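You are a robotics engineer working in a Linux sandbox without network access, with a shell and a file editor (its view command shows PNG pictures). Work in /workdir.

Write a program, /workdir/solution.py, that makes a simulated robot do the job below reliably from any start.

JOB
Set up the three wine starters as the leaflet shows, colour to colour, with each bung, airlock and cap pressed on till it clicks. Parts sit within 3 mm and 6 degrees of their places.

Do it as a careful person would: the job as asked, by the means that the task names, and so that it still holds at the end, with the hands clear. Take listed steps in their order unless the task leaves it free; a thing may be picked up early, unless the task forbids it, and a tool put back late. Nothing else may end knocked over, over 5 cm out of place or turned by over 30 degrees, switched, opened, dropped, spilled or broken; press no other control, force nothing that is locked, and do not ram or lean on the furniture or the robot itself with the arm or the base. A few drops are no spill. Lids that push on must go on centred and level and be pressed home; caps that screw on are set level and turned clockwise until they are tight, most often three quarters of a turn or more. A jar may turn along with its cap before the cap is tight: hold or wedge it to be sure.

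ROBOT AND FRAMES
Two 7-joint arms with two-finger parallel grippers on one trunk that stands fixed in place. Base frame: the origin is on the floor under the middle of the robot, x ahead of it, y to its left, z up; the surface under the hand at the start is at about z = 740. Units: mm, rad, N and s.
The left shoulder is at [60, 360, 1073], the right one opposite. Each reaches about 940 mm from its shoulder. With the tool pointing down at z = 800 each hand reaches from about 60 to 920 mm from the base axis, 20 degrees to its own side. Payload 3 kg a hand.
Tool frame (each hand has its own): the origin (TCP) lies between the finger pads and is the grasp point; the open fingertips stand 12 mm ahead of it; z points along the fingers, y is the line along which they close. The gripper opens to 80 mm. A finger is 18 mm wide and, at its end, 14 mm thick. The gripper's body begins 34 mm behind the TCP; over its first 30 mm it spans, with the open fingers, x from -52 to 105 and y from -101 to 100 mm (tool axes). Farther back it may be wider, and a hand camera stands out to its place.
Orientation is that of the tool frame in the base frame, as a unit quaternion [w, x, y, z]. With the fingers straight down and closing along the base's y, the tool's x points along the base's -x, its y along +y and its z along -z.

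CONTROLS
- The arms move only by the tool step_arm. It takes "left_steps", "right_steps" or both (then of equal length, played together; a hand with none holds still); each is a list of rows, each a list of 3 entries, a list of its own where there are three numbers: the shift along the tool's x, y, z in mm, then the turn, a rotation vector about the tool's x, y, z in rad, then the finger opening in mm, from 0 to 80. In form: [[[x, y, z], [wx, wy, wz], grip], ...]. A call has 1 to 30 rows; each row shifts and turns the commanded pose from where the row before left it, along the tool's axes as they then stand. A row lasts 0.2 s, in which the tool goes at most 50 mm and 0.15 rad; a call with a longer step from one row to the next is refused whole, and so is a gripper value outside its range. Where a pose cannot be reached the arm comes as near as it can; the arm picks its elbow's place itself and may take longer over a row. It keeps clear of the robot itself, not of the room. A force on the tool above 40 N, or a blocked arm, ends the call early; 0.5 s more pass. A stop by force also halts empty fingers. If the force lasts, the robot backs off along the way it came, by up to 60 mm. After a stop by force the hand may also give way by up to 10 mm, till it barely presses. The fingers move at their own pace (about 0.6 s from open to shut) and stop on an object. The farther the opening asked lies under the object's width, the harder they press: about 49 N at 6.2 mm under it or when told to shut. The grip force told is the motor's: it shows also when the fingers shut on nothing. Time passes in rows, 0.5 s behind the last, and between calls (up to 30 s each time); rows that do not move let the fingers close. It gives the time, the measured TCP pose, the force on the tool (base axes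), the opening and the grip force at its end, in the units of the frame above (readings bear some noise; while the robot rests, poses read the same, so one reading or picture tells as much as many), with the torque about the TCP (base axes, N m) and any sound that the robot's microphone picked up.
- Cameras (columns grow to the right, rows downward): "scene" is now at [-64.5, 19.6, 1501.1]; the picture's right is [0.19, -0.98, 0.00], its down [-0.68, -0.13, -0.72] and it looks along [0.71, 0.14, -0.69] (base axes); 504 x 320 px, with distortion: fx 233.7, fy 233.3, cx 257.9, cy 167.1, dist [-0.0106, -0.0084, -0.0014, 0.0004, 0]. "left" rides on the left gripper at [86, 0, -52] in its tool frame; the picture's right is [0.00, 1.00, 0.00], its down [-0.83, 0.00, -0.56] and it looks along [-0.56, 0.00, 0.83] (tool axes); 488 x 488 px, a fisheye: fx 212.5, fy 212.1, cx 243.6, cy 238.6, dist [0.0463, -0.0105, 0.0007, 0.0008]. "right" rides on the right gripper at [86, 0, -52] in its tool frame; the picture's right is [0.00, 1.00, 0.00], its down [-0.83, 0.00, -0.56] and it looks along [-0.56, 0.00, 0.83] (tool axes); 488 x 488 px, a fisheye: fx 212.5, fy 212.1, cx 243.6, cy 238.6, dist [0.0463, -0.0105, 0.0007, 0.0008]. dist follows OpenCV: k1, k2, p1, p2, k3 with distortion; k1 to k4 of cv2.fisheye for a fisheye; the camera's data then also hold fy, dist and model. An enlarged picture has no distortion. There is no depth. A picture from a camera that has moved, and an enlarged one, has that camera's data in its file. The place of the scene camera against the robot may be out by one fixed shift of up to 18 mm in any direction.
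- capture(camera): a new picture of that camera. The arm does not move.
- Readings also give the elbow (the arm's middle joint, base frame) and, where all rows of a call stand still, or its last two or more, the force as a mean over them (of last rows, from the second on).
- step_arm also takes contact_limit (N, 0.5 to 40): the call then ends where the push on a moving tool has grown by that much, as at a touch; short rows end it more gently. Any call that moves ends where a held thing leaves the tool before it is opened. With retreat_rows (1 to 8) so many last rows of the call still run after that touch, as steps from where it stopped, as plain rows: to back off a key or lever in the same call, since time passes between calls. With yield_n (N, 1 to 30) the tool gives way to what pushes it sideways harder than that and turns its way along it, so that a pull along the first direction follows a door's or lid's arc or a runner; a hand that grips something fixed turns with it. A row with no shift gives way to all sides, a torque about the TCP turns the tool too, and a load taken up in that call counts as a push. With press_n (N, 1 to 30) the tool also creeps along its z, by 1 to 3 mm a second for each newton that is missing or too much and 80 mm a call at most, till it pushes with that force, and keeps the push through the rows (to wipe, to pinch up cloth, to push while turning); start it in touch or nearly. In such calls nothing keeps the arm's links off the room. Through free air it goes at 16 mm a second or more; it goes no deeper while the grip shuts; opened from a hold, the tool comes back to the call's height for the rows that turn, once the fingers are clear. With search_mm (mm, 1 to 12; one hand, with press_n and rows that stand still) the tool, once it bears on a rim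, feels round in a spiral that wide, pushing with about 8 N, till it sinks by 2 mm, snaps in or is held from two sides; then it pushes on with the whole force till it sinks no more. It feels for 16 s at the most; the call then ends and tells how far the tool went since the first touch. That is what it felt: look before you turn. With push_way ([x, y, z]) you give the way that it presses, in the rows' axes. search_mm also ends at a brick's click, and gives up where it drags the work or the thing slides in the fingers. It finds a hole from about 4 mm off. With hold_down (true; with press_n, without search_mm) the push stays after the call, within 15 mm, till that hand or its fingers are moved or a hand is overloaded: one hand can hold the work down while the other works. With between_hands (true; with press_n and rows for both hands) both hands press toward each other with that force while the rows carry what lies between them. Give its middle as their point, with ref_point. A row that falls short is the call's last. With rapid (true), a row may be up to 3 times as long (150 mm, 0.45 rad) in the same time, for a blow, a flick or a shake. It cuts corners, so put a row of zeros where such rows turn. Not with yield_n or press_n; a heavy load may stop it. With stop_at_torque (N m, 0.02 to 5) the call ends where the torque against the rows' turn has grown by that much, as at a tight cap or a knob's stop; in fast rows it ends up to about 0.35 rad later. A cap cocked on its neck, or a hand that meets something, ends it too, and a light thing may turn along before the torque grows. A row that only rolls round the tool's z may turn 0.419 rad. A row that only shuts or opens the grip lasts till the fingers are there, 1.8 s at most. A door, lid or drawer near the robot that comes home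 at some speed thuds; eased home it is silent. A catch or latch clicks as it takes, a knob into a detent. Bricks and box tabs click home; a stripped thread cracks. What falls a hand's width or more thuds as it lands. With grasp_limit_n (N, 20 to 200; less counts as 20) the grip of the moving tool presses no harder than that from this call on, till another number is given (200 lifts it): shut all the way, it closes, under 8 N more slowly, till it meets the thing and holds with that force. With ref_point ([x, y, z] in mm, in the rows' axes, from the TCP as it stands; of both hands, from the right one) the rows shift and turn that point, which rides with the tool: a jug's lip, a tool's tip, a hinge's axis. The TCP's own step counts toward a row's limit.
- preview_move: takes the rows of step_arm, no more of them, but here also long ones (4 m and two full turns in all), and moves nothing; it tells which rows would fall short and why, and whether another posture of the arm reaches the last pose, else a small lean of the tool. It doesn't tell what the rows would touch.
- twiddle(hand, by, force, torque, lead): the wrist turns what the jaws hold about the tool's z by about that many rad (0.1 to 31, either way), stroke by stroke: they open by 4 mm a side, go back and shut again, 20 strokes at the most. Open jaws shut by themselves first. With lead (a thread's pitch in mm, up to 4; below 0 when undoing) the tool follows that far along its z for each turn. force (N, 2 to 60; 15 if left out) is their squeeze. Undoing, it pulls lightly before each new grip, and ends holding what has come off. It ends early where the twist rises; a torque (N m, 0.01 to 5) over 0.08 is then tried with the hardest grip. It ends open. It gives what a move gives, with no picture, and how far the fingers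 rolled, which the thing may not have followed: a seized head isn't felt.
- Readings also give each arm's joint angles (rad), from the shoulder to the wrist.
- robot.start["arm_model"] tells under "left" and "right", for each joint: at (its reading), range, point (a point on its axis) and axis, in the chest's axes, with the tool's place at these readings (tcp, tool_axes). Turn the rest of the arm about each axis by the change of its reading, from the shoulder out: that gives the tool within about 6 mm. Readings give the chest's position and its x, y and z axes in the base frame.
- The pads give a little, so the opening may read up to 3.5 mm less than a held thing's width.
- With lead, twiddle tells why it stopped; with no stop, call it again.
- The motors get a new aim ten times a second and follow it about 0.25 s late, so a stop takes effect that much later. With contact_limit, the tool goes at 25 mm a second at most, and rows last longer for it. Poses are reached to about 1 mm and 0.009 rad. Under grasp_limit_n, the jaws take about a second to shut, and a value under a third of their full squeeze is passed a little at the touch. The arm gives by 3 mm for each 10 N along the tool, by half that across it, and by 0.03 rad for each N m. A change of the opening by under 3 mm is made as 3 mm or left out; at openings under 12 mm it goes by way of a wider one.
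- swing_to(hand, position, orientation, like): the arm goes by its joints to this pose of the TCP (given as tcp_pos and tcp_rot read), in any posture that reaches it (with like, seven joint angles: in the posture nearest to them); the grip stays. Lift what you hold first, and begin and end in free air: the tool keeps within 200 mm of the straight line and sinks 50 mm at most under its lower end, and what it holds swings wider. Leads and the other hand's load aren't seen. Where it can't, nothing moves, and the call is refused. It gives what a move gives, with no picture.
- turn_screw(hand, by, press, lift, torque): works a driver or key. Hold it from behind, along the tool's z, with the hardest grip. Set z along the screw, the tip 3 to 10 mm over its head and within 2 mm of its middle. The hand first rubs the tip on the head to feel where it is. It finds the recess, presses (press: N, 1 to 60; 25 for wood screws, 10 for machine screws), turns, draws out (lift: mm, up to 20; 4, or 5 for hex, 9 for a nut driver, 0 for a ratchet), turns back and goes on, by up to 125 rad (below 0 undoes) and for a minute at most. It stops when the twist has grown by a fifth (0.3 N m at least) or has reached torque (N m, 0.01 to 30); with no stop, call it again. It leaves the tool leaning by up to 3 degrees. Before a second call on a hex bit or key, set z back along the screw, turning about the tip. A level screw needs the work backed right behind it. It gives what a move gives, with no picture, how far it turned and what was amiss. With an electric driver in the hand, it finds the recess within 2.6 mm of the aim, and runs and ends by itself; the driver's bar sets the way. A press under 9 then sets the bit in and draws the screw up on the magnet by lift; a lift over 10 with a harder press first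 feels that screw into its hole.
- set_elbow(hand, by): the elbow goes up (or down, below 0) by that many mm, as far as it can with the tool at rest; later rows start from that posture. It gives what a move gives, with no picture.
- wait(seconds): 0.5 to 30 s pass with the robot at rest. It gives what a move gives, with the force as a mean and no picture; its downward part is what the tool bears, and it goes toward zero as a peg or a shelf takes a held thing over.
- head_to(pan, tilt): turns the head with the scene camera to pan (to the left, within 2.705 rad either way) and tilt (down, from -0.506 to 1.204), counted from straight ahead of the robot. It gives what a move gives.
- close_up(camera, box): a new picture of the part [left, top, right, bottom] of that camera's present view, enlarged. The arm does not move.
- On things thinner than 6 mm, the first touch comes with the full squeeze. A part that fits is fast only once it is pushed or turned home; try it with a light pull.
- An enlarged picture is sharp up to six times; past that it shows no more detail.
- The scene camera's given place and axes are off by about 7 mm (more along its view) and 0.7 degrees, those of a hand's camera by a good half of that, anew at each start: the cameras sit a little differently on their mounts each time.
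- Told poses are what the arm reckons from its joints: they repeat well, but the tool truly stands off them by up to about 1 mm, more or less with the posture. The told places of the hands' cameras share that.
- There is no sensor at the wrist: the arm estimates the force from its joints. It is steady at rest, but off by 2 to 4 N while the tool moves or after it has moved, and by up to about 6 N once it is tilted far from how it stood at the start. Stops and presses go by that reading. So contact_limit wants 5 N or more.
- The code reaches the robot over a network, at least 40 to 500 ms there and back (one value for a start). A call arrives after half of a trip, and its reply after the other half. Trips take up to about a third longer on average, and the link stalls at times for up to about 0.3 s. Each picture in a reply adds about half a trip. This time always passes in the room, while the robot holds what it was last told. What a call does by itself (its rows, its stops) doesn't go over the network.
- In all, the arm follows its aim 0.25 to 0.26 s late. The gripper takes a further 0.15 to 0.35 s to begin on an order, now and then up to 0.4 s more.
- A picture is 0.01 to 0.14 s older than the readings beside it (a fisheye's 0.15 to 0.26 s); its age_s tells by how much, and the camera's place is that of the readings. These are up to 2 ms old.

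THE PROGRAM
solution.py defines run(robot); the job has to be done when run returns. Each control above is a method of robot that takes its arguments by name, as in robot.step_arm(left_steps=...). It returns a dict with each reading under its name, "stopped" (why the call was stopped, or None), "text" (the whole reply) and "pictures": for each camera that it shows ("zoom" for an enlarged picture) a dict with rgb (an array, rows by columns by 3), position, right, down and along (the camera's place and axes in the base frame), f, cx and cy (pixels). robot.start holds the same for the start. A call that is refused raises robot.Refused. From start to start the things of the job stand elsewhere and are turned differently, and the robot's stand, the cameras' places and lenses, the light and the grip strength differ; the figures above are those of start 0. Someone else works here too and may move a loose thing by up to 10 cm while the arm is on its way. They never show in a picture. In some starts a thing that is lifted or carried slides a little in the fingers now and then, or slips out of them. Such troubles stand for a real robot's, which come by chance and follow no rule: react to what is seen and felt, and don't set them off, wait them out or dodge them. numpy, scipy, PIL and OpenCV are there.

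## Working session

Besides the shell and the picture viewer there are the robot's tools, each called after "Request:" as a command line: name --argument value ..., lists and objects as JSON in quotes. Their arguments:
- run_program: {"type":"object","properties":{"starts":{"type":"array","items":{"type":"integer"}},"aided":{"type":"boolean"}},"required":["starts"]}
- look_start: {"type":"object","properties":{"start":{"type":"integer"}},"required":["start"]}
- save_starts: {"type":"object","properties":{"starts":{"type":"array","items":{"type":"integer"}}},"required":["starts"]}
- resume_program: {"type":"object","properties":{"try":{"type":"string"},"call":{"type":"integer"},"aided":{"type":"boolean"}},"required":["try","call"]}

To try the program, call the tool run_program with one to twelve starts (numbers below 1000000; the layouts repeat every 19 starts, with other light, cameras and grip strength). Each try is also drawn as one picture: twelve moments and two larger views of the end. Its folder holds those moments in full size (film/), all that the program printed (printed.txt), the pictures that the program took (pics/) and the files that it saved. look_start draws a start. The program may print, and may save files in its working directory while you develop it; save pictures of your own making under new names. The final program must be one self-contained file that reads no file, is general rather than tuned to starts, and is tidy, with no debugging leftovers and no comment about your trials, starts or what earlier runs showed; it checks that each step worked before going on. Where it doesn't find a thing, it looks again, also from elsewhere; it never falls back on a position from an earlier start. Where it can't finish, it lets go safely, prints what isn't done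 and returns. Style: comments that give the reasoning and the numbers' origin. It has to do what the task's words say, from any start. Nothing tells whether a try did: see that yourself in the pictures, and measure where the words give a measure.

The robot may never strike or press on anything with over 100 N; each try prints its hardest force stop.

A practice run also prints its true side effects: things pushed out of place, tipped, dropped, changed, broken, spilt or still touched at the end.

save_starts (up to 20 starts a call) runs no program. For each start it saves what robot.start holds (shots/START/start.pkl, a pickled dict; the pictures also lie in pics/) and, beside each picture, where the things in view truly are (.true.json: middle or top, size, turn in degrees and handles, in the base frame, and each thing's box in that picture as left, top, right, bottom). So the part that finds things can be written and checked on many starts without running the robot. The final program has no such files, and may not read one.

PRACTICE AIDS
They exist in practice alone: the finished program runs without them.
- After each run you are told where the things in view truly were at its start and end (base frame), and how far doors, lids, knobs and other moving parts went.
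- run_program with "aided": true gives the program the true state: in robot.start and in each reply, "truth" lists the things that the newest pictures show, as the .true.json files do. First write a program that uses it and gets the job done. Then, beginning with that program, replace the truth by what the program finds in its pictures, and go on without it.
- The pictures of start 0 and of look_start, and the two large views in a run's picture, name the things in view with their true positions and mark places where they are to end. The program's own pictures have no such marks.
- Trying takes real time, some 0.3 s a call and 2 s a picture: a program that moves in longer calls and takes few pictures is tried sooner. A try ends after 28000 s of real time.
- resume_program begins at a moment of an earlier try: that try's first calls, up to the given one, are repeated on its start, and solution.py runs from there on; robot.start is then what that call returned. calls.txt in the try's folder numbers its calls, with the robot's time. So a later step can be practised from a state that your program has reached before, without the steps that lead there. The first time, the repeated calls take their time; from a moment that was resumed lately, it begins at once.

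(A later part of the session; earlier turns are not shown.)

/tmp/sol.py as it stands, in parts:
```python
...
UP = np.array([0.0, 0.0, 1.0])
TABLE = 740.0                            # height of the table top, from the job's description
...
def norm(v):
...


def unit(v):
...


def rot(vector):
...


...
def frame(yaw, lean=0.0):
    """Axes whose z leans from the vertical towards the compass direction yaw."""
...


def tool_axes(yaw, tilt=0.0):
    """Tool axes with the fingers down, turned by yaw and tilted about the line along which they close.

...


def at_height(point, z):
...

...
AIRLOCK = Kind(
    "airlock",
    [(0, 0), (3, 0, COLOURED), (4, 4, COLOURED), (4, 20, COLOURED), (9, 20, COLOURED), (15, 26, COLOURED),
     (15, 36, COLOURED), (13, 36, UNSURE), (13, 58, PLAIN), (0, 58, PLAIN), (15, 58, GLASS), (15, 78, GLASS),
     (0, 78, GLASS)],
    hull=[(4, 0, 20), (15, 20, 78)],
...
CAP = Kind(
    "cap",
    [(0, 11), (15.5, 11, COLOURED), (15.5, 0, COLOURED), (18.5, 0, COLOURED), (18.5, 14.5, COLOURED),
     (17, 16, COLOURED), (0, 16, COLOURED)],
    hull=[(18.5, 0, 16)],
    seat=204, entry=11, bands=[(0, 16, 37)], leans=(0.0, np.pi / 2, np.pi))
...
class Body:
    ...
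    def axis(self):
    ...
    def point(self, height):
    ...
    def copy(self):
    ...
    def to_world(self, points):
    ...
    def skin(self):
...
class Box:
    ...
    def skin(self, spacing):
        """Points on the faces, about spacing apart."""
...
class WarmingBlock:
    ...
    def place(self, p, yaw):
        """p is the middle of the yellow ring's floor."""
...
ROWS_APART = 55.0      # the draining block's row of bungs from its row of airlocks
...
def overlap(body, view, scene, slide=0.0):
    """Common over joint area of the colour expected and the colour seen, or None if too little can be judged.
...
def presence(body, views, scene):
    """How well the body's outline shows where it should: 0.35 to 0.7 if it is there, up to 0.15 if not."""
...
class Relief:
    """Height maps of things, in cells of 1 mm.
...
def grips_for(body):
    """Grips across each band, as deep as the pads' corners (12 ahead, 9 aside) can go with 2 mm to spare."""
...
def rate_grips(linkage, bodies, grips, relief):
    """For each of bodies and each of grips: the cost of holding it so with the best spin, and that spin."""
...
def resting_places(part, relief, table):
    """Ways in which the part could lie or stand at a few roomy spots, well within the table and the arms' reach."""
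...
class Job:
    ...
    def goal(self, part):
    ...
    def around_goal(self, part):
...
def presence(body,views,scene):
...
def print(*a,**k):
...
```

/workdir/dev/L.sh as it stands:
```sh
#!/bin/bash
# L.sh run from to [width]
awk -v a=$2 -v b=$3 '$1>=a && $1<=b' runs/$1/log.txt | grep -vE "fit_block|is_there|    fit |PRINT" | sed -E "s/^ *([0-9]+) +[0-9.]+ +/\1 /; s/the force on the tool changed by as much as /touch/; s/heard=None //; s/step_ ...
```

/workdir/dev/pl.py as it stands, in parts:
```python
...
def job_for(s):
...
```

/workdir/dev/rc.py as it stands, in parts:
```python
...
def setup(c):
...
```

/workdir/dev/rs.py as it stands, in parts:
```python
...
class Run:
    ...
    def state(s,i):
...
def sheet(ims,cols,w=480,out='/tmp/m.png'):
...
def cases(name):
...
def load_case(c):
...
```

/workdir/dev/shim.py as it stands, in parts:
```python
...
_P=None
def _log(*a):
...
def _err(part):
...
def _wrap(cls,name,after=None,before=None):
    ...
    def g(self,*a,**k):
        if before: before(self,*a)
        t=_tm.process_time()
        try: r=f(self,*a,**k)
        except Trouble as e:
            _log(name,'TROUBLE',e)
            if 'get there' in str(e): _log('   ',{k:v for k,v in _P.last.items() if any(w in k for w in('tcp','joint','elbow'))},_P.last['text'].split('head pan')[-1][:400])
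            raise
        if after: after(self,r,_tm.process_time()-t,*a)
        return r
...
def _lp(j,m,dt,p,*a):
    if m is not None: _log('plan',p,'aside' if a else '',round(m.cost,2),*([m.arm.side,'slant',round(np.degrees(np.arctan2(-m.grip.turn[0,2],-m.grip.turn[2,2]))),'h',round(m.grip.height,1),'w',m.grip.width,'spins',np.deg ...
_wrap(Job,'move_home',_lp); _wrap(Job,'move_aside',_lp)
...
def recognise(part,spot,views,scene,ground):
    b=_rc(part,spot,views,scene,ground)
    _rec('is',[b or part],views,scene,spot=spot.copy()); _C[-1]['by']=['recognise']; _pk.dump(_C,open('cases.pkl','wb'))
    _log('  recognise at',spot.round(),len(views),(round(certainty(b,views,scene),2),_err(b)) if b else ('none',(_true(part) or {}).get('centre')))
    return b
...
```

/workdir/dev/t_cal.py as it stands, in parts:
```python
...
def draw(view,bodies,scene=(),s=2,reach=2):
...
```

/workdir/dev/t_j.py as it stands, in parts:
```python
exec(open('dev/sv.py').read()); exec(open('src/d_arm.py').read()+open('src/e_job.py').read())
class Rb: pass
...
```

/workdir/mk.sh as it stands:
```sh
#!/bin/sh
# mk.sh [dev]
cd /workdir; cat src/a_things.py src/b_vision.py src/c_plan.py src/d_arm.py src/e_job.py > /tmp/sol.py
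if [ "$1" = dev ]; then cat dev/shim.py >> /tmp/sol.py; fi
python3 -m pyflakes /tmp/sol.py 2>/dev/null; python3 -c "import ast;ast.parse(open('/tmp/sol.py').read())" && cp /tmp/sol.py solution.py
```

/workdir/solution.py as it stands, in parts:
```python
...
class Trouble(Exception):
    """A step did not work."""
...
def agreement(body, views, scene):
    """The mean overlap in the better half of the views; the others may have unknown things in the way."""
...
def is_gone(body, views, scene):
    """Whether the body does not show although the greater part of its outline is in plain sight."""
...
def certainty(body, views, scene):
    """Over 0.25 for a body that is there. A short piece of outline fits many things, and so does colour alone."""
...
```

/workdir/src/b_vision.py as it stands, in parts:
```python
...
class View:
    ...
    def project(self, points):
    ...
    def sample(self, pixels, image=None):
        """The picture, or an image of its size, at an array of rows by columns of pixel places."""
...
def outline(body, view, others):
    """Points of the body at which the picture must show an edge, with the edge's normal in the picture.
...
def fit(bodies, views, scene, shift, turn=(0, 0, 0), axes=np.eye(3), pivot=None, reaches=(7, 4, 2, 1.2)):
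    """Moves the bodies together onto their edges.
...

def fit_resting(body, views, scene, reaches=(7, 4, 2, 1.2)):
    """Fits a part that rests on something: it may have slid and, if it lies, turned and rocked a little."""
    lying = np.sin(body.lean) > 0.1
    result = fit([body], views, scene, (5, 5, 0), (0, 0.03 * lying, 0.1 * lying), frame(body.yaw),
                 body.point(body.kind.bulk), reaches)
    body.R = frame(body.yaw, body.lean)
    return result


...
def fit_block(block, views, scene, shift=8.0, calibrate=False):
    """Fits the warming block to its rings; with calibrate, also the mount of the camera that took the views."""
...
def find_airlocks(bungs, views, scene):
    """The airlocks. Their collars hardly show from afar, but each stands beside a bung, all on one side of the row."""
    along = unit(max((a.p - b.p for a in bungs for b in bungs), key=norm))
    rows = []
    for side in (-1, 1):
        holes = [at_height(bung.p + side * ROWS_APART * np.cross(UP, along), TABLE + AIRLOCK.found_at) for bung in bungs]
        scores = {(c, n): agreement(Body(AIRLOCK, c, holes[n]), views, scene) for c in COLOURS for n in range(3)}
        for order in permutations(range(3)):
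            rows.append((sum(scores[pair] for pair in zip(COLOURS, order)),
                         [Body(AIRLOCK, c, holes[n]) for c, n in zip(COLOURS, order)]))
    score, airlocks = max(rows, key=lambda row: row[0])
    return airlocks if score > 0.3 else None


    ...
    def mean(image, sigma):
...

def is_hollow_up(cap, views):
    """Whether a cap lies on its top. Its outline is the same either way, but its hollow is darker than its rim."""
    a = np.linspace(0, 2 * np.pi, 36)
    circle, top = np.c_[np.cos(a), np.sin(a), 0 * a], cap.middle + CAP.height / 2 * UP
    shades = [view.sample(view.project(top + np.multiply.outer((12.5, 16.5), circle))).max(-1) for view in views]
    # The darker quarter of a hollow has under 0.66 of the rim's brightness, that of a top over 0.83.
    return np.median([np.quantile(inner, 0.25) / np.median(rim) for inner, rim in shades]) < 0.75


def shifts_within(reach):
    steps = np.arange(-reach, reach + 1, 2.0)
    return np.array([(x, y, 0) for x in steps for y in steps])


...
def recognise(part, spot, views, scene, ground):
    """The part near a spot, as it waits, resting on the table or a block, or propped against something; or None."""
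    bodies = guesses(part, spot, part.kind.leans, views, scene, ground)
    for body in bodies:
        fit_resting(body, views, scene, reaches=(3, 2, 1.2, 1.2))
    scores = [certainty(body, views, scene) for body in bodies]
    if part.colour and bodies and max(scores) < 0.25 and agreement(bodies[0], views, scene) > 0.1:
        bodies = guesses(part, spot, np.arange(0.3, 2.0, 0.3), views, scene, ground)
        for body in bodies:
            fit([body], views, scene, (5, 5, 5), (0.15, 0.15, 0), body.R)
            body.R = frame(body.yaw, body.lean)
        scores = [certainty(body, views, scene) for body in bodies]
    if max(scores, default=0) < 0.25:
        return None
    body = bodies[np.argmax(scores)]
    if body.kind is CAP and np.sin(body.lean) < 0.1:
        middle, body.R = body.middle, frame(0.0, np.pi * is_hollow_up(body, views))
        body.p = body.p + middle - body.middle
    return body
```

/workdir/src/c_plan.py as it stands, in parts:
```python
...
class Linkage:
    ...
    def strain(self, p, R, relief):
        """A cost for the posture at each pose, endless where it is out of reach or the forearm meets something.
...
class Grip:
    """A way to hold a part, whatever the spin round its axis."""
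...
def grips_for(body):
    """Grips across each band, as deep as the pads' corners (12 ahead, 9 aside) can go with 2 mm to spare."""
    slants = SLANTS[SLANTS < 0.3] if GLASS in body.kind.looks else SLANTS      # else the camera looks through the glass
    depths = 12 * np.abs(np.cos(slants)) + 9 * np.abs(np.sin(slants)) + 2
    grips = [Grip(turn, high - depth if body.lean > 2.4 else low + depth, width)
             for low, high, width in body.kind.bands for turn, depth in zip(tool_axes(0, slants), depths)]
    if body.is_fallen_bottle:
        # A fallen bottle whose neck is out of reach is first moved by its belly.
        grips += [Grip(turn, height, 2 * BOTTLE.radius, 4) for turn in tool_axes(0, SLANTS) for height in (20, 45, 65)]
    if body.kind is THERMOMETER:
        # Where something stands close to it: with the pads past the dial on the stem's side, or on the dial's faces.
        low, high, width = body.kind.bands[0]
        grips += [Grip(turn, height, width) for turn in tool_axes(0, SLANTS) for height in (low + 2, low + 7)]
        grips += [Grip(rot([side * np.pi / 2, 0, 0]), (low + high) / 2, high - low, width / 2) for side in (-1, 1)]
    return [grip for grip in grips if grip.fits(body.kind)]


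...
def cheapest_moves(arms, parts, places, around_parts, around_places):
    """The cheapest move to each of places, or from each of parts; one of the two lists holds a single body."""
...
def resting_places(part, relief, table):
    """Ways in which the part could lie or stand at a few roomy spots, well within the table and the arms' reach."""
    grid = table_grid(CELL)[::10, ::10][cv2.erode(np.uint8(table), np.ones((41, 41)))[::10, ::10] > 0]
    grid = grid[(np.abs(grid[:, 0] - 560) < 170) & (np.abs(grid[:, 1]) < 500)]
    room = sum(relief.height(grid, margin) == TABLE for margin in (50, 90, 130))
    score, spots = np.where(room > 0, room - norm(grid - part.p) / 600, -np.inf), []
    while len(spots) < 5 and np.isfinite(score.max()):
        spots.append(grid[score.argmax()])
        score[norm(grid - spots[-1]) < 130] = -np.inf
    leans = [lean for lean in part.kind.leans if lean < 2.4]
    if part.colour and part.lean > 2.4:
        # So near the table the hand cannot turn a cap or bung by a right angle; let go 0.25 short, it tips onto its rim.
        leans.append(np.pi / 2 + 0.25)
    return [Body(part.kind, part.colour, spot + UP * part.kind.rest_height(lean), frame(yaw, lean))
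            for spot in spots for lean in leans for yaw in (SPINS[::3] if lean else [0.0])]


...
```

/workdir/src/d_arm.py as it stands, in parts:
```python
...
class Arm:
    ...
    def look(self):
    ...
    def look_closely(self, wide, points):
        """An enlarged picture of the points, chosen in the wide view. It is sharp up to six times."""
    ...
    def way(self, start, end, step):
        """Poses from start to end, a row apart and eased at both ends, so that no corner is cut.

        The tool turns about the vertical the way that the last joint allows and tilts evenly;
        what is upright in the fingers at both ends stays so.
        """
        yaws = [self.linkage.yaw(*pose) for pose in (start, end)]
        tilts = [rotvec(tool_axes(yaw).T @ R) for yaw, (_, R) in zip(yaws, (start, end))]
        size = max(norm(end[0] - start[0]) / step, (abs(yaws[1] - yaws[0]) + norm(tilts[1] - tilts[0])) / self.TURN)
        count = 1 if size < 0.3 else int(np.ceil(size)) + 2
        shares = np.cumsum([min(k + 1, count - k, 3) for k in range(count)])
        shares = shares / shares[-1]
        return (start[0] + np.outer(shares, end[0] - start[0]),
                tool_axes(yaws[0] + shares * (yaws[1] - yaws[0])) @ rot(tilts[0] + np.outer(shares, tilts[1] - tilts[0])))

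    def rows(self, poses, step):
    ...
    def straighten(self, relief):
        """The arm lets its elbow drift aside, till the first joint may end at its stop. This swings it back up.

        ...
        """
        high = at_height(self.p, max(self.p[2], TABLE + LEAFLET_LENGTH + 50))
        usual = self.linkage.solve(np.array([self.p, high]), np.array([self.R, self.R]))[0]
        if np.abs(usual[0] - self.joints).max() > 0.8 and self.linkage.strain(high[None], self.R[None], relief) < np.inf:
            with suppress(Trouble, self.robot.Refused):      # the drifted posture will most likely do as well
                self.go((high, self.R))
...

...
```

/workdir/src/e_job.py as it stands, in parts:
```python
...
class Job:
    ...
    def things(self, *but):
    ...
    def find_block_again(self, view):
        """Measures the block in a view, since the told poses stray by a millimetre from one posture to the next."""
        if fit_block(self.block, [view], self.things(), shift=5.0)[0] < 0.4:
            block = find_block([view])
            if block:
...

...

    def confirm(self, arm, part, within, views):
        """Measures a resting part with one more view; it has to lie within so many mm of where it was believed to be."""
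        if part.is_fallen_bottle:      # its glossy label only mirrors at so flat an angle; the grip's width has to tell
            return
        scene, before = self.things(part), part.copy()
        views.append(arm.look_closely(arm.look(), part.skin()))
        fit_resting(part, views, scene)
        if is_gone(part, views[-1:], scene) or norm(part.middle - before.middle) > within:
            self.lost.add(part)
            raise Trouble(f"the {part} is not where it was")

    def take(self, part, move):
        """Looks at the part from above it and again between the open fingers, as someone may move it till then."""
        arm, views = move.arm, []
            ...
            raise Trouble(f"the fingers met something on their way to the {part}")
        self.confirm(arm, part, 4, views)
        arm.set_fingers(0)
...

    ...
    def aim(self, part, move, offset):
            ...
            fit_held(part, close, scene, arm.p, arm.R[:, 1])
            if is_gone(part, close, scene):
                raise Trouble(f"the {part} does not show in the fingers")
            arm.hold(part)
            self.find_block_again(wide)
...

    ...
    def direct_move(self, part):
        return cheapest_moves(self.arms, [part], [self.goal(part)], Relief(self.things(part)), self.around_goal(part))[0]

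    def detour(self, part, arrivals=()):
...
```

```bash
cd /workdir && cat > dev/ed.py <<'E'
def sub(f,*pairs):
    s=open(f).read()
    for a,b in pairs:
        assert s.count(a)==1,(f,a,s.count(a))
        s=s.replace(a,b)
    open(f,'w').write(s)
def between(f,a,b,new):
    s=open(f).read(); i=s.index(a); j=s.index(b,i) if b else len(s)
    open(f,'w').write(s[:i]+new+s[j:])
E
python3 - <<'E'
exec(open('dev/ed.py').read())
between('src/b_vision.py','def is_hollow_up','def shifts_within','''def is_reversed(cap, views):
    """Whether a cap lies the other way round than believed. Its outline does not tell, but its hollow does.

    Brightness differs across the rim of the hollow by 0.27 and more, but on the flat top by 0.18 at most.
    """
    a, vote = np.linspace(0, 2 * np.pi, 36), 0.0
    circles = np.multiply.outer((13, 16.5), np.c_[np.cos(a), np.sin(a), 0 * a])
    for view in views:
        facing = unit(view.eye - cap.middle) @ cap.axis      # above 0, it sees what is believed to be the top
        inner, rim = view.sample(view.project(cap.to_world(circles + (facing > 0) * CAP.height * UP))).max(-1) + 1
        vote += facing ** 3 * np.clip(np.abs(np.log(inner / rim)).mean() - 0.22, -0.1, 0.1)
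    return vote > 0


''')
sub('src/b_vision.py',('''    if body.kind is CAP and np.sin(body.lean) < 0.1:
        middle, body.R = body.middle, frame(0.0, np.pi * is_hollow_up(body, views))
        body.p = body.p + middle - body.middle
''','''    if body.kind is CAP and is_reversed(body, views):
        body.p, body.R = body.point(CAP.height), frame(body.yaw + np.pi, np.pi - body.lean)
'''))
sub('src/e_job.py',('''        if fit_block(self.block, [view], self.things(), shift=5.0)[0] < 0.4:
''','''        rings = self.block.rings.values()
        if sum(len(outline(ring, view, self.things(ring))[0]) for ring in rings) < 50:      # too little of it shows
            return
        if fit_block(self.block, [view], self.things(), shift=5.0)[0] < 0.4:
'''))
E
cat > /tmp/b7.py <<'E'
exec(open('dev/rc.py').read())
for d in ['runs/025_start45','runs/025_start52','runs/025_start53','runs/029_start52']:
  for c in cases(d[5:]):
    if c['what']=='is' and c['by'][0]=='recognise' and c['bodies'][0][0]=='cap' and (len(c['views'])==4 or '025' in d):
        old,spot,V,S,g=setup(c); b=recognise(old,spot,V,S,g)
        if b: print(c['n'],c['truth']['tilt'],round(np.degrees(b.lean)),'flipped' if b.axis@old.axis<0 else 'same',round(norm(b.middle-c['truth']['centre'])),end=' | ')
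E
python3 /tmp/b7.py; grep -E "aimed" runs/029_start52/log.txt | sed -E 's/^ *([0-9]+).*tilt ([0-9]+).*/\1:\2/' | tr '\n' ' '; dev/L.sh 025_start45 93 110 150 | grep -v swing; grep -E "^ *10[0-5] " runs/025_start45/log.txt | grep -E "fit |is_there" | cut -c1-120;  grep -E "^ *11[5-9] " runs/025_start56/log.txt | cut -c1-150
```

```text
377 0 0 same 1 | 399 180 180 same 0 | 407 180 180 flipped 0 | 419 180 180 flipped 1 | 488 180 180 flipped 1 | 554 180 180 flipped 1 | 622 180 180 flipped 1 | 688 180 180 flipped 0 | 758 180 180 flipped 0 | 829 180 180 flipped 2 | 287 180 180 same 1 | 293 0 0 same 1 | 22 180 180 same 1 | 59 90 89 flipped 1 | 150 90 90 flipped 1 | 239 90 89 flipped 1 | 322 90 90 same 1 | 372 90 89 flipped 1 | 455 90 89 flipped 1 | 552 90 89 flipped 1 | 586 90 91 same 1 | 77:176 84:176 94:176 107:168 120:167 171:166 178:179 188:180 198:180 208:179 254:180 261:179 271:179 281:179 291:179 338:2 389:175 396:175 406:175 416:177 426:177 478:168 488:170 501:172 514:170 524:170 600:1 93 located blue bottle [435.1 249.1 768.3] lean 90.2 err [-2.9 -1.9  0.3] tilt 90 age 0 cpu 2
93 plan blue bottle  3.1 left slant -45 h 115.8 w 32 spins [  0. 210.] to [520.  52. 764.] 0.0 cpu 0.2
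100 taken [435.3 249.1 768.3] lean 90.2 err [-1.7 -0.9  0.3] tilt 90 age 0 w 32.5
105 aim TROUBLE the blue bottle does not show in the fingers
105 put_home TROUBLE the blue bottle does not show in the fingers
110 [lim=6.0] stop=touch F=[1.1, 3.0, -3.3] z=769.3 w=32.3
110 lowered True [435.2 250.  770.2] lean 90.6 err [-0.8 -1.   1.2] tilt 90 age 0 over 2.2
 105  225.1     fit blue bottle [  0.63 105.  ] moved [-5.3 -2.9  2.1] 3.0
 105  225.1     is_there blue bottle 0.16 WRONG
 119  249.2     fit blue bottle [  0.64 107.  ] moved [-7.3 -4.1 -0.7] 5.9
 119  249.2     is_there blue bottle 0.18 WRONG
 119  249.2 aim TROUBLE the blue bottle does not show in the fingers
 119  249.2 put_home TROUBLE the blue bottle does not show in the fingers
 119  249.2 PRINT Trying again: the blue bottle does not show in the fingers.
```

```bash
cd /workdir && cat > /tmp/b8.py <<'E'
exec(open('dev/rc.py').read())
ims=[]
for d in sorted(glob.glob('runs/025*')):
  for c in cases(d[5:]):
    if c['what']=='is' and 'aim' in c['by'] and c['bodies'][0][0]=='bottle':
        B,V,S=load_case(c); b=B[0]; p=presence(b,V,S); Rt=V[0].hand[0].R
        sl=round(np.degrees(np.arcsin(Rt[2,0])))
        if abs(sl)>20:
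            print(d[-2:],c['n'],b.colour,sl,'pres %.2f agr %.2f'%(p,overlap(b,V[0],S) or -1),'err',(b.middle-c['truth']['centre']).round(1),c['truth']['tilt'],round(np.degrees(b.lean)))
            if p<0.3: ims.append(draw(V[0],B,S,2,2))
sheet(ims[:4],4,420)
E
python3 /tmp/b8.py
```

```text
42 92 red -45 pres 0.54 agr 0.75 err [-0.6  1.7 -1.2] 1 0
45 105 blue -45 pres 0.16 agr 0.45 err [ 3.1  0.8 -0.2] 4 4
45 136 blue -45 pres 0.24 agr 0.66 err [ 1.8 -1.  -0.2] 1 1
49 131 red -50 pres 0.45 agr 0.51 err [-0.3  1.3 -0.3] 1 0
51 144 yellow -40 pres 0.52 agr 0.58 err [ 0.3 -0.1 -0.1] 1 1
55 86 red -55 pres 0.44 agr 0.62 err [-0.1 -0.6 -1.5] 6 4
55 89 red -51 pres 0.54 agr 0.80 err [-0.7 -0.1 -0.5] 2 1
55 153 yellow -40 pres 0.52 agr 0.75 err [-0.4  0.4 -0.6] 4 4
55 156 yellow -36 pres 0.53 agr 0.87 err [-0.9  1.4 -0.7] 0 1
56 119 blue -50 pres 0.18 agr 0.55 err [-0.5  1.6 -1.1] 7 6
56 147 blue -50 pres 0.20 agr 0.35 err [-1.5  1.8 -1. ] 5 4
56 150 blue -46 pres 0.24 agr 0.63 err [-1.1  0.9 -0.8] 1 1
```

View /tmp/m.png

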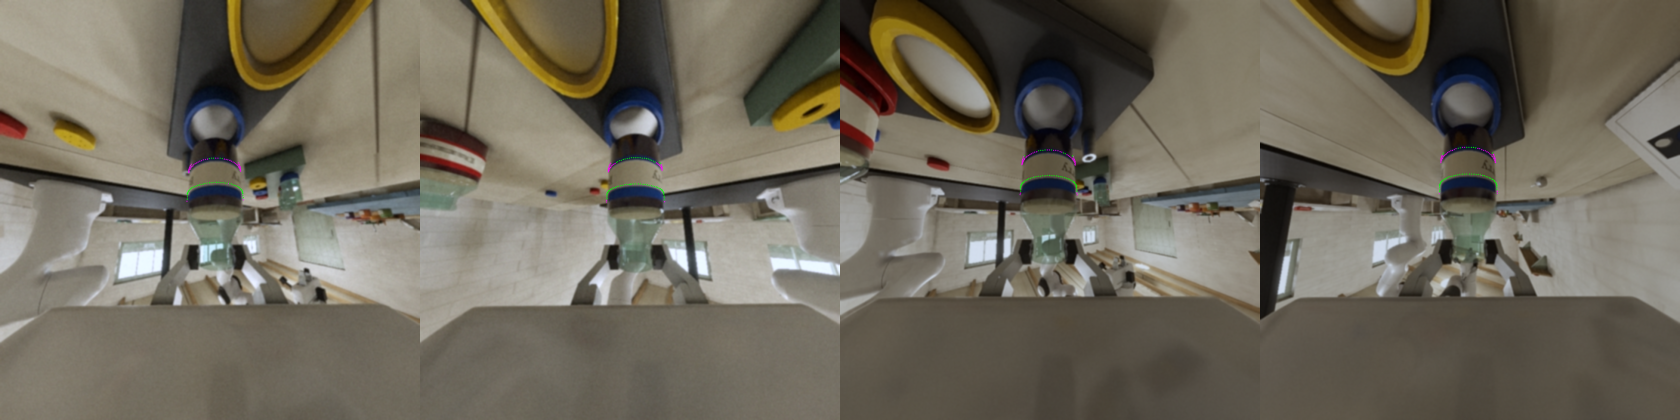

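```bash
cd /workdir && python3 - <<'E'
exec(open('dev/ed.py').read())
sub('src/e_job.py',('''            if is_gone(part, close, scene):
                raise Trouble(f"the {part} does not show in the fingers")
''','''            # The thin bands of a dark label give weak edges, so a part's colour may vouch for it too.
            if is_gone(part, close, scene) and not (part.colour and agreement(part, close, scene) > 0.25):
                raise Trouble(f"the {part} does not show in the fingers")
'''))
sub('dev/shim.py',("(round(certainty(b,views,scene),2),_err(b))","(round(float(certainty(b,views,scene)),2),_err(b))"),
("_P.last['text'].split('head pan')[-1][:400]","[l[-170:] for l in _P.last['text'].splitlines() if 'out of reach' in l]"),
("_log('plan',p,","_log('plan',m.part or p,"))
E
awk 'length>120{print FILENAME": "FNR": "length}' src/*.py; ./mk.sh dev && cat dev/drop.py >> solution.py
```

```text
src/b_vision.py: 388: 121
src/c_plan.py: 237: 121
src/d_arm.py: 72: 122
src/d_arm.py: 141: 121
src/e_job.py: 182: 121
src/e_job.py: 310: 121
```

Request:
run_program --starts '[47]' --aided true

```text
start 47: the program ran to its end; ended at 1887 s after 953 calls; force stops 0; side effects: none; picture: runs/030_start47/film.png
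truly, at the start (base frame, mm): bottle warming block middle [569.0, 35.0, 770.0], turned -149.0 degrees; damson starter bottle middle [714.0, 374.0, 800.0], turned 99.0 degrees; elderflower starter bottle middle [405.0, 330.0, 800.0], turned -104.0 degrees; bilberry starter bottle middle [710.0, 245.0, 800.0], turned -81.0 degrees; dial thermometer middle [544.0, -150.0, 758.0], turned 30.0 degrees; red bung middle [623.0, -358.0, 779.0], turned -81.0 degrees; red airlock middle [670.0, -298.0, 799.0], turned -81.0 degrees; red airlock cap middle [574.0, 300.0, 748.0], turned -99.0 degrees; yellow bung middle [607.0, -255.0, 779.0], turned -81.0 degrees; yellow airlock middle [678.0, -349.0, 799.0], turned -81.0 degrees; yellow airlock cap middle [431.0, 220.0, 748.0], turned -137.0 degrees; blue bung middle [615.0, -306.0, 779.0], turned -81.0 degrees; blue airlock middle [662.0, -246.0, 799.0], turned -81.0 degrees; blue airlock cap middle [543.0, 543.0, 748.0], turned -61.0 degrees; draining block middle [647.0, -328.0, 760.0], turned -81.0 degrees; leaflet middle [896.0, -25.0, 873.0], turned -83.0 degrees
truly, at the end (base frame, mm): bottle warming block middle [569.0, 35.0, 770.0], turned -149.0 degrees; damson starter bottle middle [658.0, 89.0, 824.0], turned 100.0 degrees; elderflower starter bottle middle [586.0, 44.0, 824.0], turned -22.0 degrees; bilberry starter bottle middle [513.0, 2.0, 824.0], turned -134.0 degrees; dial thermometer middle [453.0, -18.0, 790.0], turned 104.0 degrees; red bung middle [658.0, 89.0, 884.0], turned 161.0 degrees; red airlock middle [658.0, 89.0, 916.0], turned -124.0 degrees; red airlock cap middle [658.0, 89.0, 952.0], turned -99.0 degrees; yellow bung middle [586.0, 44.0, 884.0], turned -18.0 degrees; yellow airlock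 middle [586.0, 44.0, 916.0], turned 29.0 degrees; yellow airlock cap middle [586.0, 44.0, 952.0], turned -137.0 degrees; blue bung middle [513.0, 2.0, 884.0], turned -61.0 degrees; blue airlock middle [450.0, -230.0, 755.0], turned -90.0 degrees; blue airlock cap middle [543.0, 543.0, 748.0], turned -61.0 degrees; draining block middle [647.0, -328.0, 760.0], turned -81.0 degrees
FAILED the blue airlock could not be put in place
The three starters and the thermometer are set up.
```

```bash
cd /workdir && dev/tr.sh 030_start47 | cut -c1-1500; n=$(grep "DROPPED blue airlock" runs/030_start47/log.txt | awk '{print $1}'); dev/L.sh 030_start47 $n $((n+130)) 170 | grep -vE "swing|recognise" | head -44
```

```text
== 030_start47
78 DROPPED blue bottle [628, 204, 767] t91 | 156 put_home the left hand did not get there: stopped in row 6 (left hand): the held thing left the tool; the  | 229 take the red bung NOTTHERE | 303 DROPPED yellow airlock [679, -349, 799] t0 | 356 DROPPED blue airlock [585, -86, 755] t90 | 664 DROPPED red airlock [670, -298, 799] t0 | 756 take the thermometer NOTTHERE | 824 DROPPED thermometer [648, 386, 764] t180
356 DROPPED blue airlock {name: blue airlock, centre: [585.0, -86.0, 755.0], size: [30.0, 30.0, 78.0], yaw: 175.0, tilt: 90, foot_top_z: [739.0, 771.0], n: 356}
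384 located blue airlock [584.8 -88.1 754.8] lean 88.8 err [-0.2 -2.1 -0.2] tilt 90 age 0 cpu 13
384 plan blue airlock  24.52 left slant -85 h 58.0 w 30 spins [0. 0.] to [ 410. -230.  755.] 1.57 cpu 0.6
393 taken [584.3 -87.9 754.3] lean 86.1 err [-0.7 -1.9 -0.7] tilt 90 age 0 w 28.6
397 [lim=6.0] stop=touch F=[2.0, -1.3, 1.8] z=756.4 w=28.6
397 lowered True [ 449.1 -231.1  756.7] lean 90.1 err [ 1.1 -0.1 -0.3] tilt 93 age 0 over 1.7
399 put [ 449. -230.  755.] lean 90.0 err [0. 2. 0.] tilt 90 age 0
415 located blue airlock [ 449.6 -232.1  754.8] lean 89.0 err [ 0.6 -0.1 -0.2] tilt 90 age 0 cpu 8
415 plan blue airlock  21.52 left slant -85 h 58.0 w 30 spins [0. 0.] to [ 410. -230.  755.] 1.57 cpu 0.7
424 taken [ 448.6 -231.9  754.6] lean 88.0 err [-0.4  0.1 -0.4] tilt 90 age 0 w 28.6
428 [lim=6.0] stop=touch F=[-1.3, -0.6, 0.5] z=755.6 w=28.6
428 lowered True [ 449.6 -230.4  755.8] lean 89.9 err [-0.4 -0.4 -0.2] tilt 92 age 0 over 0.8
430 put [ 449. -230.  755.] lean 90.0 err [-1.  3.  0.] tilt 90 age 0
446 located blue airlock [ 450.9 -232.8  754.9] lean 89.2 err [ 0.9  0.2 -0.1] tilt 90 age 0 cpu 8
446 plan blue airlock  21.52 left slant -85 h 58.0 w 30 spins [0. 0.] to [ 410. -230.  755.] 1.57 cpu 0.7
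455 taken [ 450.  -232.2  754.6] lean 87.7 err [-0.  -0.2 -0.4] tilt 90 age 0 w 28.6
459 [lim=6.0] stop=touch F=[0.2, -1.6, 1.4] z=755.7 w=28.6
459 lowered True [ 448.8 -229.8  756.2] lean 90.2 err [-0.2  0.2  0.2] tilt 92 age 0 over 1.4
461 put [ 449. -230.  755.] lean 90.0 err [-1.  1.  0.] tilt 90 age 0
477 located blue airlock [ 450.6 -230.5  754.9] lean 89.4 err [ 0.6  0.5 -0.1] tilt 90 age 0 cpu 8
477 plan blue airlock  21.52 left slant -85 h 58.0 w 30 spins [0. 0.] to [ 410. -230.  755.] 1.57 cpu 0.7
486 taken [ 449.5 -230.4  754.7] lean 88.4 err [-0.5 -0.4 -0.3] tilt 90 age 0 w 28.6
```

```bash
cd /workdir && cat > /tmp/p3.py <<'E'
__name__='x'
exec(open('dev/pl.py').read())
r=Run('030_start47'); i=next(i for i,s in enumerate(r.S) if s['n']==415); j=r.state(i); j.arms=job_for(9)[0].arms
p=j.parts[AIRLOCK,'blue']; g=j.goal(p); grips=grips_for(p)
sl=[round(np.degrees(np.arctan2(-x.turn[0,2],-x.turn[2,2]))) for x in grips]; print(sl)
for a in j.arms:
    c,sp=rate_grips(a.linkage,[g],grips,j.around_goal(p)); print(a.side,'put',[(s,round(float(x),1)) for s,x in zip(sl,c[0]) if np.isfinite(x)])
    now=Relief(j.things(p)); c,sp=rate_grips(a.linkage,resting_places(p,now,j.table),grips,now); print(a.side,'take',[(s,round(float(x),1)) for s,x in zip(sl,c.min(0)) if np.isfinite(x)])
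print(g.p,[ (str(b),b.p.round()) for b in j.home])
E
python3 /tmp/p3.py | cut -c1-600; dev/L.sh 030_start47 150 175 260 | grep -v recogn; dev/L.sh 030_start47 222 232 200; grep -E "^ *(22[5-9]|75[2-6]) " runs/030_start47/log.txt | grep -E "fit |is_there|plan"
```

```text
[-110, -105, -100, -95, -90, -85, -80, -75, -70, -65, -60, -55, -50, -45, -40, -35, -30, -25, -20, -15, -10, -5, 0, 5, 10, 15]
left put [(-55, 2.3), (-50, 2.0), (-45, 1.8), (-40, 1.0), (-35, 0.9), (-30, 0.5), (-25, 0.3), (-20, 0.2), (-15, 0.1), (-10, 0.0), (-5, 0.0), (0, 0.0), (5, 0.0), (10, 0.0), (15, 0.1)]
left take [(-105, 0.1), (-100, 0.0), (-95, 0.0), (-90, 0.0), (-85, 0.0), (-80, 0.0), (-75, 0.1)]
right put [(-55, 1.9), (-50, 1.5), (-45, 1.2), (-40, 1.0), (-35, 0.6), (-30, 0.4), (-25, 0.3), (-20, 0.2), (-15, 0.1), (-10, 0.0), (-5, 0.0), (0, 0.0), (5, 0.0), (10, 0.0), (15, 0.1)]
right take [(-105, 0.1), (-100, 0.6), (-95, 1.3), (-90, 1.3), (-85, 0.4), (-80, 0.0), (-75, 0.1)]
[512.59   0.47 877.  ] [('red bottle', array([658.,  89., 764.])), ('blue bottle', array([513.,   0., 764.])), ('yellow bottle', array([587.,  47., 764.])), ('yellow bung', array([587.,  47., 870.])), ('red bung', array([658.,  89., 870.])), ('blue bung', array([513.,   0., 870.])), ('yellow airlock', array([587.,  47., 877.]))]
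155 taken [404.6 330.3 800. ] lean 0.0 err [-0.4  0.3 -0. ] tilt 0 age 0 w 32.0
156 [lim=None] stop=the held thing left the tool; the commanded  heard=thud F=[-0.1, -0.8, 0.2] z=1016.8 w=0.0
156 put_home TROUBLE the left hand did not get there: stopped in row 6 (left hand): the held thing left the tool; the commanded pose is now the measured one
156 {leftpos: [403.3, 331.9, 1016.8], leftrot: [0.0, 0.992, 0.001, -0.13], leftq: [0.286, -0.41, -0.208, 2.594, -0.059, 1.21, -3.005], left_elbow: [15.2, 390.9, 1394.9], rightpos: [400.5, -499.5, 1079.5], rightrot: [-0.002, 0.002, 1.0, -0.002], rightq: [-0.075
229 take TROUBLE the red bung is not where it was
 225  460.8     fit red bung [ 1. 90.] moved [-1.2 -1.6  0. ] 0.0
 225  460.8     is_there red bung 0.69 
 229  465.6     fit red bung [  0.67 163.  ] moved [-0.  0.  0.] 0.0
 229  465.6     is_there red bung 0.17 WRONG
 752 1453.2     fit red cap [ 0.96 96.  ] moved [ 0.3 -0.7  0. ] 0.0
 752 1453.2     is_there red cap 0.68 
 752 1453.2 plan thermometer  4.75 left slant 100 h 36 w 36 spins [180. 180.] to [680. 310. 741.] 1.15 cpu 4.6
 756 1464.8     fit thermometer [  0.56 172.  ] moved [ 0.8 -1.1 -0.3] 1.6
 756 1464.8     is_there thermometer 0.01 
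```

```bash
cd /workdir && grep -E "thermometer|recognise" runs/030_start47/log.txt | awk '$1<60 || $1>750' | grep -vE "is_there|  fit |PRINT" | sed -E "s/^ *([0-9]+) +[0-9.]+ +/\1 /" | cut -c1-140 | head -24; cat > /tmp/b8.py <<'E'
exec(open('dev/rc.py').read())
ims=[]
for c in cases('030_start47'):
    if c['what']=='is' and c['n'] in(229,756):
        B,V,S=load_case(c); ims.append(draw(V[0],B,S,2,2)); print(c['truth'],B[0].middle)
sheet(ims,2,500)
E
python3 /tmp/b8.py
```

```text
28 thermometer [ 533. -143.  764.] lean 180.0 err [-11.   7.   6.] tilt 92 age 0
36 recognise at [ 533. -143.  740.] 2 (0.37, '[ 542.7 -150.8  758.4] lean 91.6 err [-1.3 -0.8  0.4] tilt 92 age 0')
46 recognise at [ 535. -136.  740.] 4 (0.46, '[ 543.4 -148.7  759.2] lean 94.1 err [-0.6  1.3  1.2] tilt 92 age 0')
46 located thermometer [ 543.4 -148.7  759.2] lean 94.1 err [-0.6  1.3  1.2] tilt 92 age 0 cpu 7
752 plan thermometer  4.75 left slant 100 h 36 w 36 spins [180. 180.] to [680. 310. 741.] 1.15 cpu 4.6
756 take TROUBLE the thermometer is not where it was
764 recognise at [ 536. -135.  740.] 2 (0.47, '[ 504.7 -165.   758.8] lean 92.7 err [-1.3  1.   0.8] tilt 92 age 0')
774 recognise at [ 498. -149.  740.] 4 (0.42, '[ 504.4 -165.3  759. ] lean 93.5 err [-1.6  0.7  1. ] tilt 92 age 0')
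774 located thermometer [ 504.4 -165.3  759. ] lean 93.5 err [-1.6  0.7  1. ] tilt 92 age 0 cpu 7
774 plan thermometer  4.9 left slant 95 h 46.0 w 36 spins [180. 180.] to [650. 310. 741.] 1.15 cpu 5.3
800 recognise at [650. 347. 740.] 2 (0.53, '[649.2 330.8 751. ] lean 64.9 err [-0.8 -0.2 -0. ] tilt 65 age 0')
809 recognise at [649. 346. 740.] 4 (0.6, '[649.1 330.9 750.9] lean 64.7 err [-0.9 -0.1 -0.1] tilt 65 age 0')
809 located thermometer [649.1 330.9 750.9] lean 64.7 err [-0.9 -0.1 -0.1] tilt 65 age 0 cpu 7
809 plan thermometer  2.37 left slant 35 h 51.0 w 36 spins [180. 220.] to [454. -19. 766.] 0.0 cpu 0.4
824 DROPPED thermometer {'name': 'dial thermometer', 'centre': [648.0, 386.0, 764.0], 'size': [36.0, 36.0, 48.0], 'yaw': -173.0, 'tilt': 180
834 recognise at [651. 312. 740.] 2 (0.3, '[606.6 305.7 750.7] lean 63.7 err [-41.4 -80.3 -13.3] tilt 180 age 0')
842 recognise at [622. 304. 740.] 4 ('none', [648.0, 386.0, 764.0])
850 recognise at [644. 379. 740.] 2 (0.47, '[647.4 386.3 764. ] lean 180.0 err [-0.6  0.3  0. ] tilt 180 age 0')
859 recognise at [647. 386. 740.] 4 (0.56, '[647.8 386.2 764. ] lean 180.0 err [-0.2  0.2  0. ] tilt 180 age 0')
859 located thermometer [647.8 386.2 764. ] lean 180.0 err [-0.2  0.2  0. ] tilt 180 age 0 cpu 14
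859 plan thermometer  25.47 left slant 140 h 16.0 w 5 spins [150. 180.] to [650. 400. 760.] 1.61 cpu 2.8
884 recognise at [630. 435. 740.] 2 (0.43, '[636.9 419.6 758.8] lean 92.7 err [-1.1 -0.4  0.8] tilt 92 age 0')
892 recognise at [628. 434. 740.] 4 (0.52, '[637.7 419.8 758.4] lean 91.4 err [-0.3 -0.2  0.4] tilt 92 age 0')
892 located thermometer [637.7 419.8 758.4] lean 91.4 err [-0.3 -0.2  0.4] tilt 92 age 0 cpu 7
{'name': 'red bung', 'centre': [623.0, -358.0, 779.0], 'size': [36.0, 36.0, 27.0], 'yaw': -81.0, 'tilt': 0, 'foot_top_z': [766.0, 793.0], 'n': 229} [ 622.02 -359.12  779.5 ]
{'name': 'dial thermometer', 'centre': [506.0, -166.0, 758.0], 'size': [36.0, 36.0, 48.0], 'yaw': -157.0, 'tilt': 92, 'foot_top_z': [737.0, 780.0], 'n': 756} [ 544.2  -149.88  758.86]
```

View /tmp/m.png

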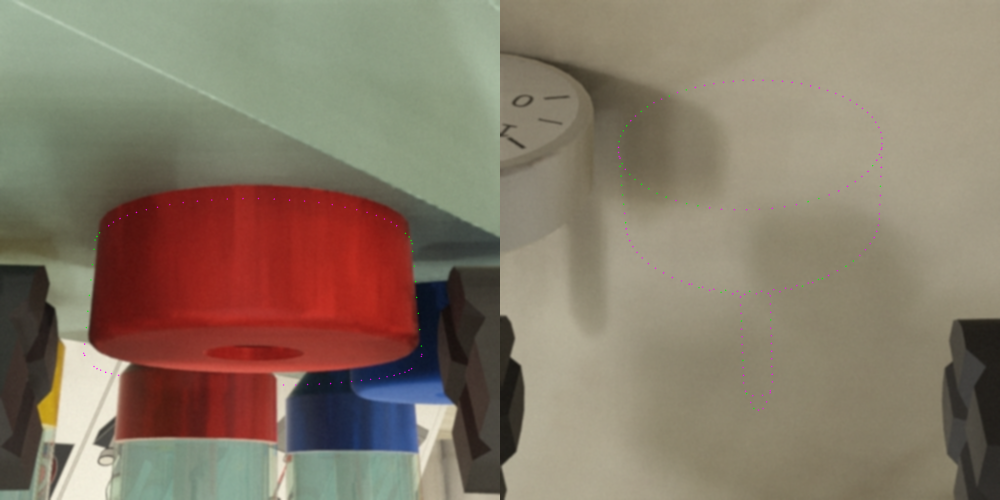

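```bash
cd /workdir && python3 - <<'E'
exec(open('dev/ed.py').read())
sub('src/b_vision.py',
('''def fit_resting(body, views, scene, reaches=(7, 4, 2, 1.2)):''','''def fit_resting(body, views, scene, rise=0.0, reaches=(7, 4, 2, 1.2)):'''),
('''(5, 5, 0), (0, 0.03 * lying''','''(5, 5, rise), (0, 0.03 * lying'''),
('''    result = fit([body], views, scene, (5, 5, rise), (0, 0.03 * lying, 0.1 * lying), frame(body.yaw),
                 body.point(body.kind.bulk), reaches)
    body.R = frame(body.yaw, body.lean)
    return result
''','''    fit([body], views, scene, (5, 5, rise), (0, 0.03 * lying, 0.1 * lying), frame(body.yaw),
        body.point(body.kind.bulk), reaches)
    body.R = frame(body.yaw, body.lean)
'''),
('''        holes = [at_height(bung.p + side * ROWS_APART * np.cross(UP, along), TABLE + AIRLOCK.found_at) for bung in bungs]
''','''        across = side * ROWS_APART * np.cross(UP, along)
        holes = [at_height(bung.p + across, TABLE + AIRLOCK.found_at) for bung in bungs]
'''))
sub('src/c_plan.py',
("        # So near the table the hand cannot turn a cap or bung by a right angle; let go 0.25 short, it tips onto its rim.\n",
 "        # So low, the hand cannot turn a cap or bung by a right angle; let go 0.25 short, it tips onto its rim.\n"),
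('''    grips = [Grip(turn, high - depth if body.lean > 2.4 else low + depth, width)
''','''    back = 3.0 if body.kind is AIRLOCK and body.lean > 0.2 else 0.0      # or the pads' corners would meet the table
    grips = [Grip(turn, high - depth if body.lean > 2.4 else low + depth, width, back)
'''))
sub('src/d_arm.py',
('''        return (start[0] + np.outer(shares, end[0] - start[0]),
                tool_axes(yaws[0] + shares * (yaws[1] - yaws[0])) @ rot(tilts[0] + np.outer(shares, tilts[1] - tilts[0])))
''','''        places, yaws, tilts = (a + np.multiply.outer(shares, b - a) for a, b in ((start[0], end[0]), yaws, tilts))
        return places, tool_axes(yaws) @ rot(tilts)
'''),
('''        if np.abs(usual[0] - self.joints).max() > 0.8 and self.linkage.strain(high[None], self.R[None], relief) < np.inf:
''','''        drift = np.abs(usual[0] - self.joints).max()
        if drift > 0.8 and self.linkage.strain(high[None], self.R[None], relief) < np.inf:
'''))
between('src/e_job.py','    def confirm(','    def take(','''    def confirm(self, arm, part, within, views):
        """Measures a resting part with one more view, in which it has to show within so many mm of its place."""
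        if part.is_fallen_bottle:      # its glossy label only mirrors at so flat an angle; the grip's width has to tell
            return
        scene, seen = self.things(part), part.copy()
        views.append(arm.look_closely(arm.look(), part.skin()))
        fit_resting(seen, views[-1:], scene, rise=1.5)      # the camera's height is no surer than that
        if is_gone(seen, views[-1:], scene) or norm(seen.middle - part.middle) > within:
            self.lost.add(part)
            raise Trouble(f"the {part} is not where it was")
        fit_resting(part, views, scene)

''')
sub('src/e_job.py',("self.confirm(arm, part, 4, views)","self.confirm(arm, part, 6, views)"),
('''        return cheapest_moves(self.arms, [part], [self.goal(part)], Relief(self.things(part)), self.around_goal(part))[0]
''','''        now = Relief(self.things(part))
        return cheapest_moves(self.arms, [part], [self.goal(part)], now, self.around_goal(part))[0]
'''))
E
awk 'length>120{print FILENAME": "FNR": "length}' src/*.py; python3 /tmp/p3.py | grep take | cut -c1-400; cat > /tmp/b9.py <<'E'
exec(open('dev/rc.py').read())
R=[]
for d in sorted(glob.glob('runs/025*'))[::2]+['runs/030_start47']:
  for c in cases(d[5:]):
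    if c['what']=='fit' and 'confirm' in c['by'] and c['truth'] and c['n']-c['truth']['n']<2:
        B,V,S=load_case(c); b=B[0]; s=b.copy(); fit_resting(s,V[-1:],S,rise=1.5)
        R.append((norm(b.middle-c['truth']['centre']),presence(s,V[-1:],S),norm(s.middle-b.middle),is_gone(s,V[-1:],S),d[-2:],c['n'],str(b)))
there=[r for r in R if r[0]<6]; print(len(there),np.quantile([r[1] for r in there],[0,.01,.05,.5]),np.quantile([r[2] for r in there],[.5,.95,.99,1]))
print([(round(r[0]),round(float(r[1]),2),round(r[2]),bool(r[3]),*r[4:]) for r in R if r[0]>=6 or r[1]<0.22 or r[2]>5])
E
python3 /tmp/b9.py
```

```text
left take [(-115, 0.3), (-110, 0.2), (-105, 0.1), (-100, 0.0), (-95, 0.0), (-90, 0.0), (-85, 0.0), (-80, 0.0), (-75, 0.1), (-70, 0.2), (-65, 0.3), (-60, 0.4), (-55, 0.6), (-50, 1.0), (-45, 2.0), (-40, 4.7)]
right take [(-115, 0.3), (-110, 0.2), (-105, 0.1), (-100, 0.6), (-95, 1.3), (-90, 1.2), (-85, 0.4), (-80, 0.0), (-75, 0.1), (-70, 0.2), (-65, 0.3), (-60, 0.4), (-55, 0.6), (-50, 1.0), (-45, 2.0), (-40, 4.7)]
279 [-0.02  0.    0.02  0.59] [0.97 2.6  3.37 4.57]
[(1, 0.0, 0, False, '42', 191, 'blue bung'), (2, 0.03, 0, False, '42', 258, 'yellow airlock'), (1, 0.01, 0, False, '42', 271, 'yellow airlock'), (2, 0.0, 0, False, '42', 291, 'red airlock'), (2, -0.01, 0, False, '42', 311, 'blue airlock'), (89, 0.0, 0, True, '42', 315, 'red cap'), (1, 0.0, 0, False, '45', 236, 'blue bung'), (1, 0.0, 0, False, '45', 257, 'blue bung'), (1, 0.0, 0, False, '45', 261, 'blue bung'), (1, 0.0, 0, False, '45', 294, 'blue airlock'), (0, 0.0, 0, False, '45', 315, 'red airlock'), (1, 0.05, 0, False, '45', 335, 'yellow airlock'), (171, 0.0, 0, True, '45', 361, 'yellow cap'), (51, 0.0, 0, True, '45', 411, 'yellow cap'), (1, 0.0, 0, False, '52', 189, 'blue bung'), (1, 0.03, 0, False, '52',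 221, 'blue airlock'), (1, 0.09, 0, False, '52', 241, 'red airlock'), (1, 0.02, 0, False, '52', 263, 'yellow airlock'), (1, 0.0, 0, False, '55', 236, 'blue bung'), (1, -0.02, 0, False, '55', 268, 'blue airlock'), (1, 0.12, 0, False, '55', 288, 'red airlock'), (1, 0.01, 0, False, '55', 310, 'yellow airlock'), (3, 0.0, 0, False, '47', 278, 'blue bung'), (1, 0.1, 0, False, '47', 341, 'yellow airlock'), (0, 0.12, 0, False, '47', 351, 'blue airlock'), (0, 0.05, 0, False, '47', 708, 'red airlock'), (41, 0.01, 1, True, '47', 756, 'thermometer')]
```

```bash
cd /workdir && ./mk.sh dev && cat dev/drop.py >> solution.py && rm -rf /tmp/src_031 && cp -r src /tmp/src_031
```

```text
(no output)
```

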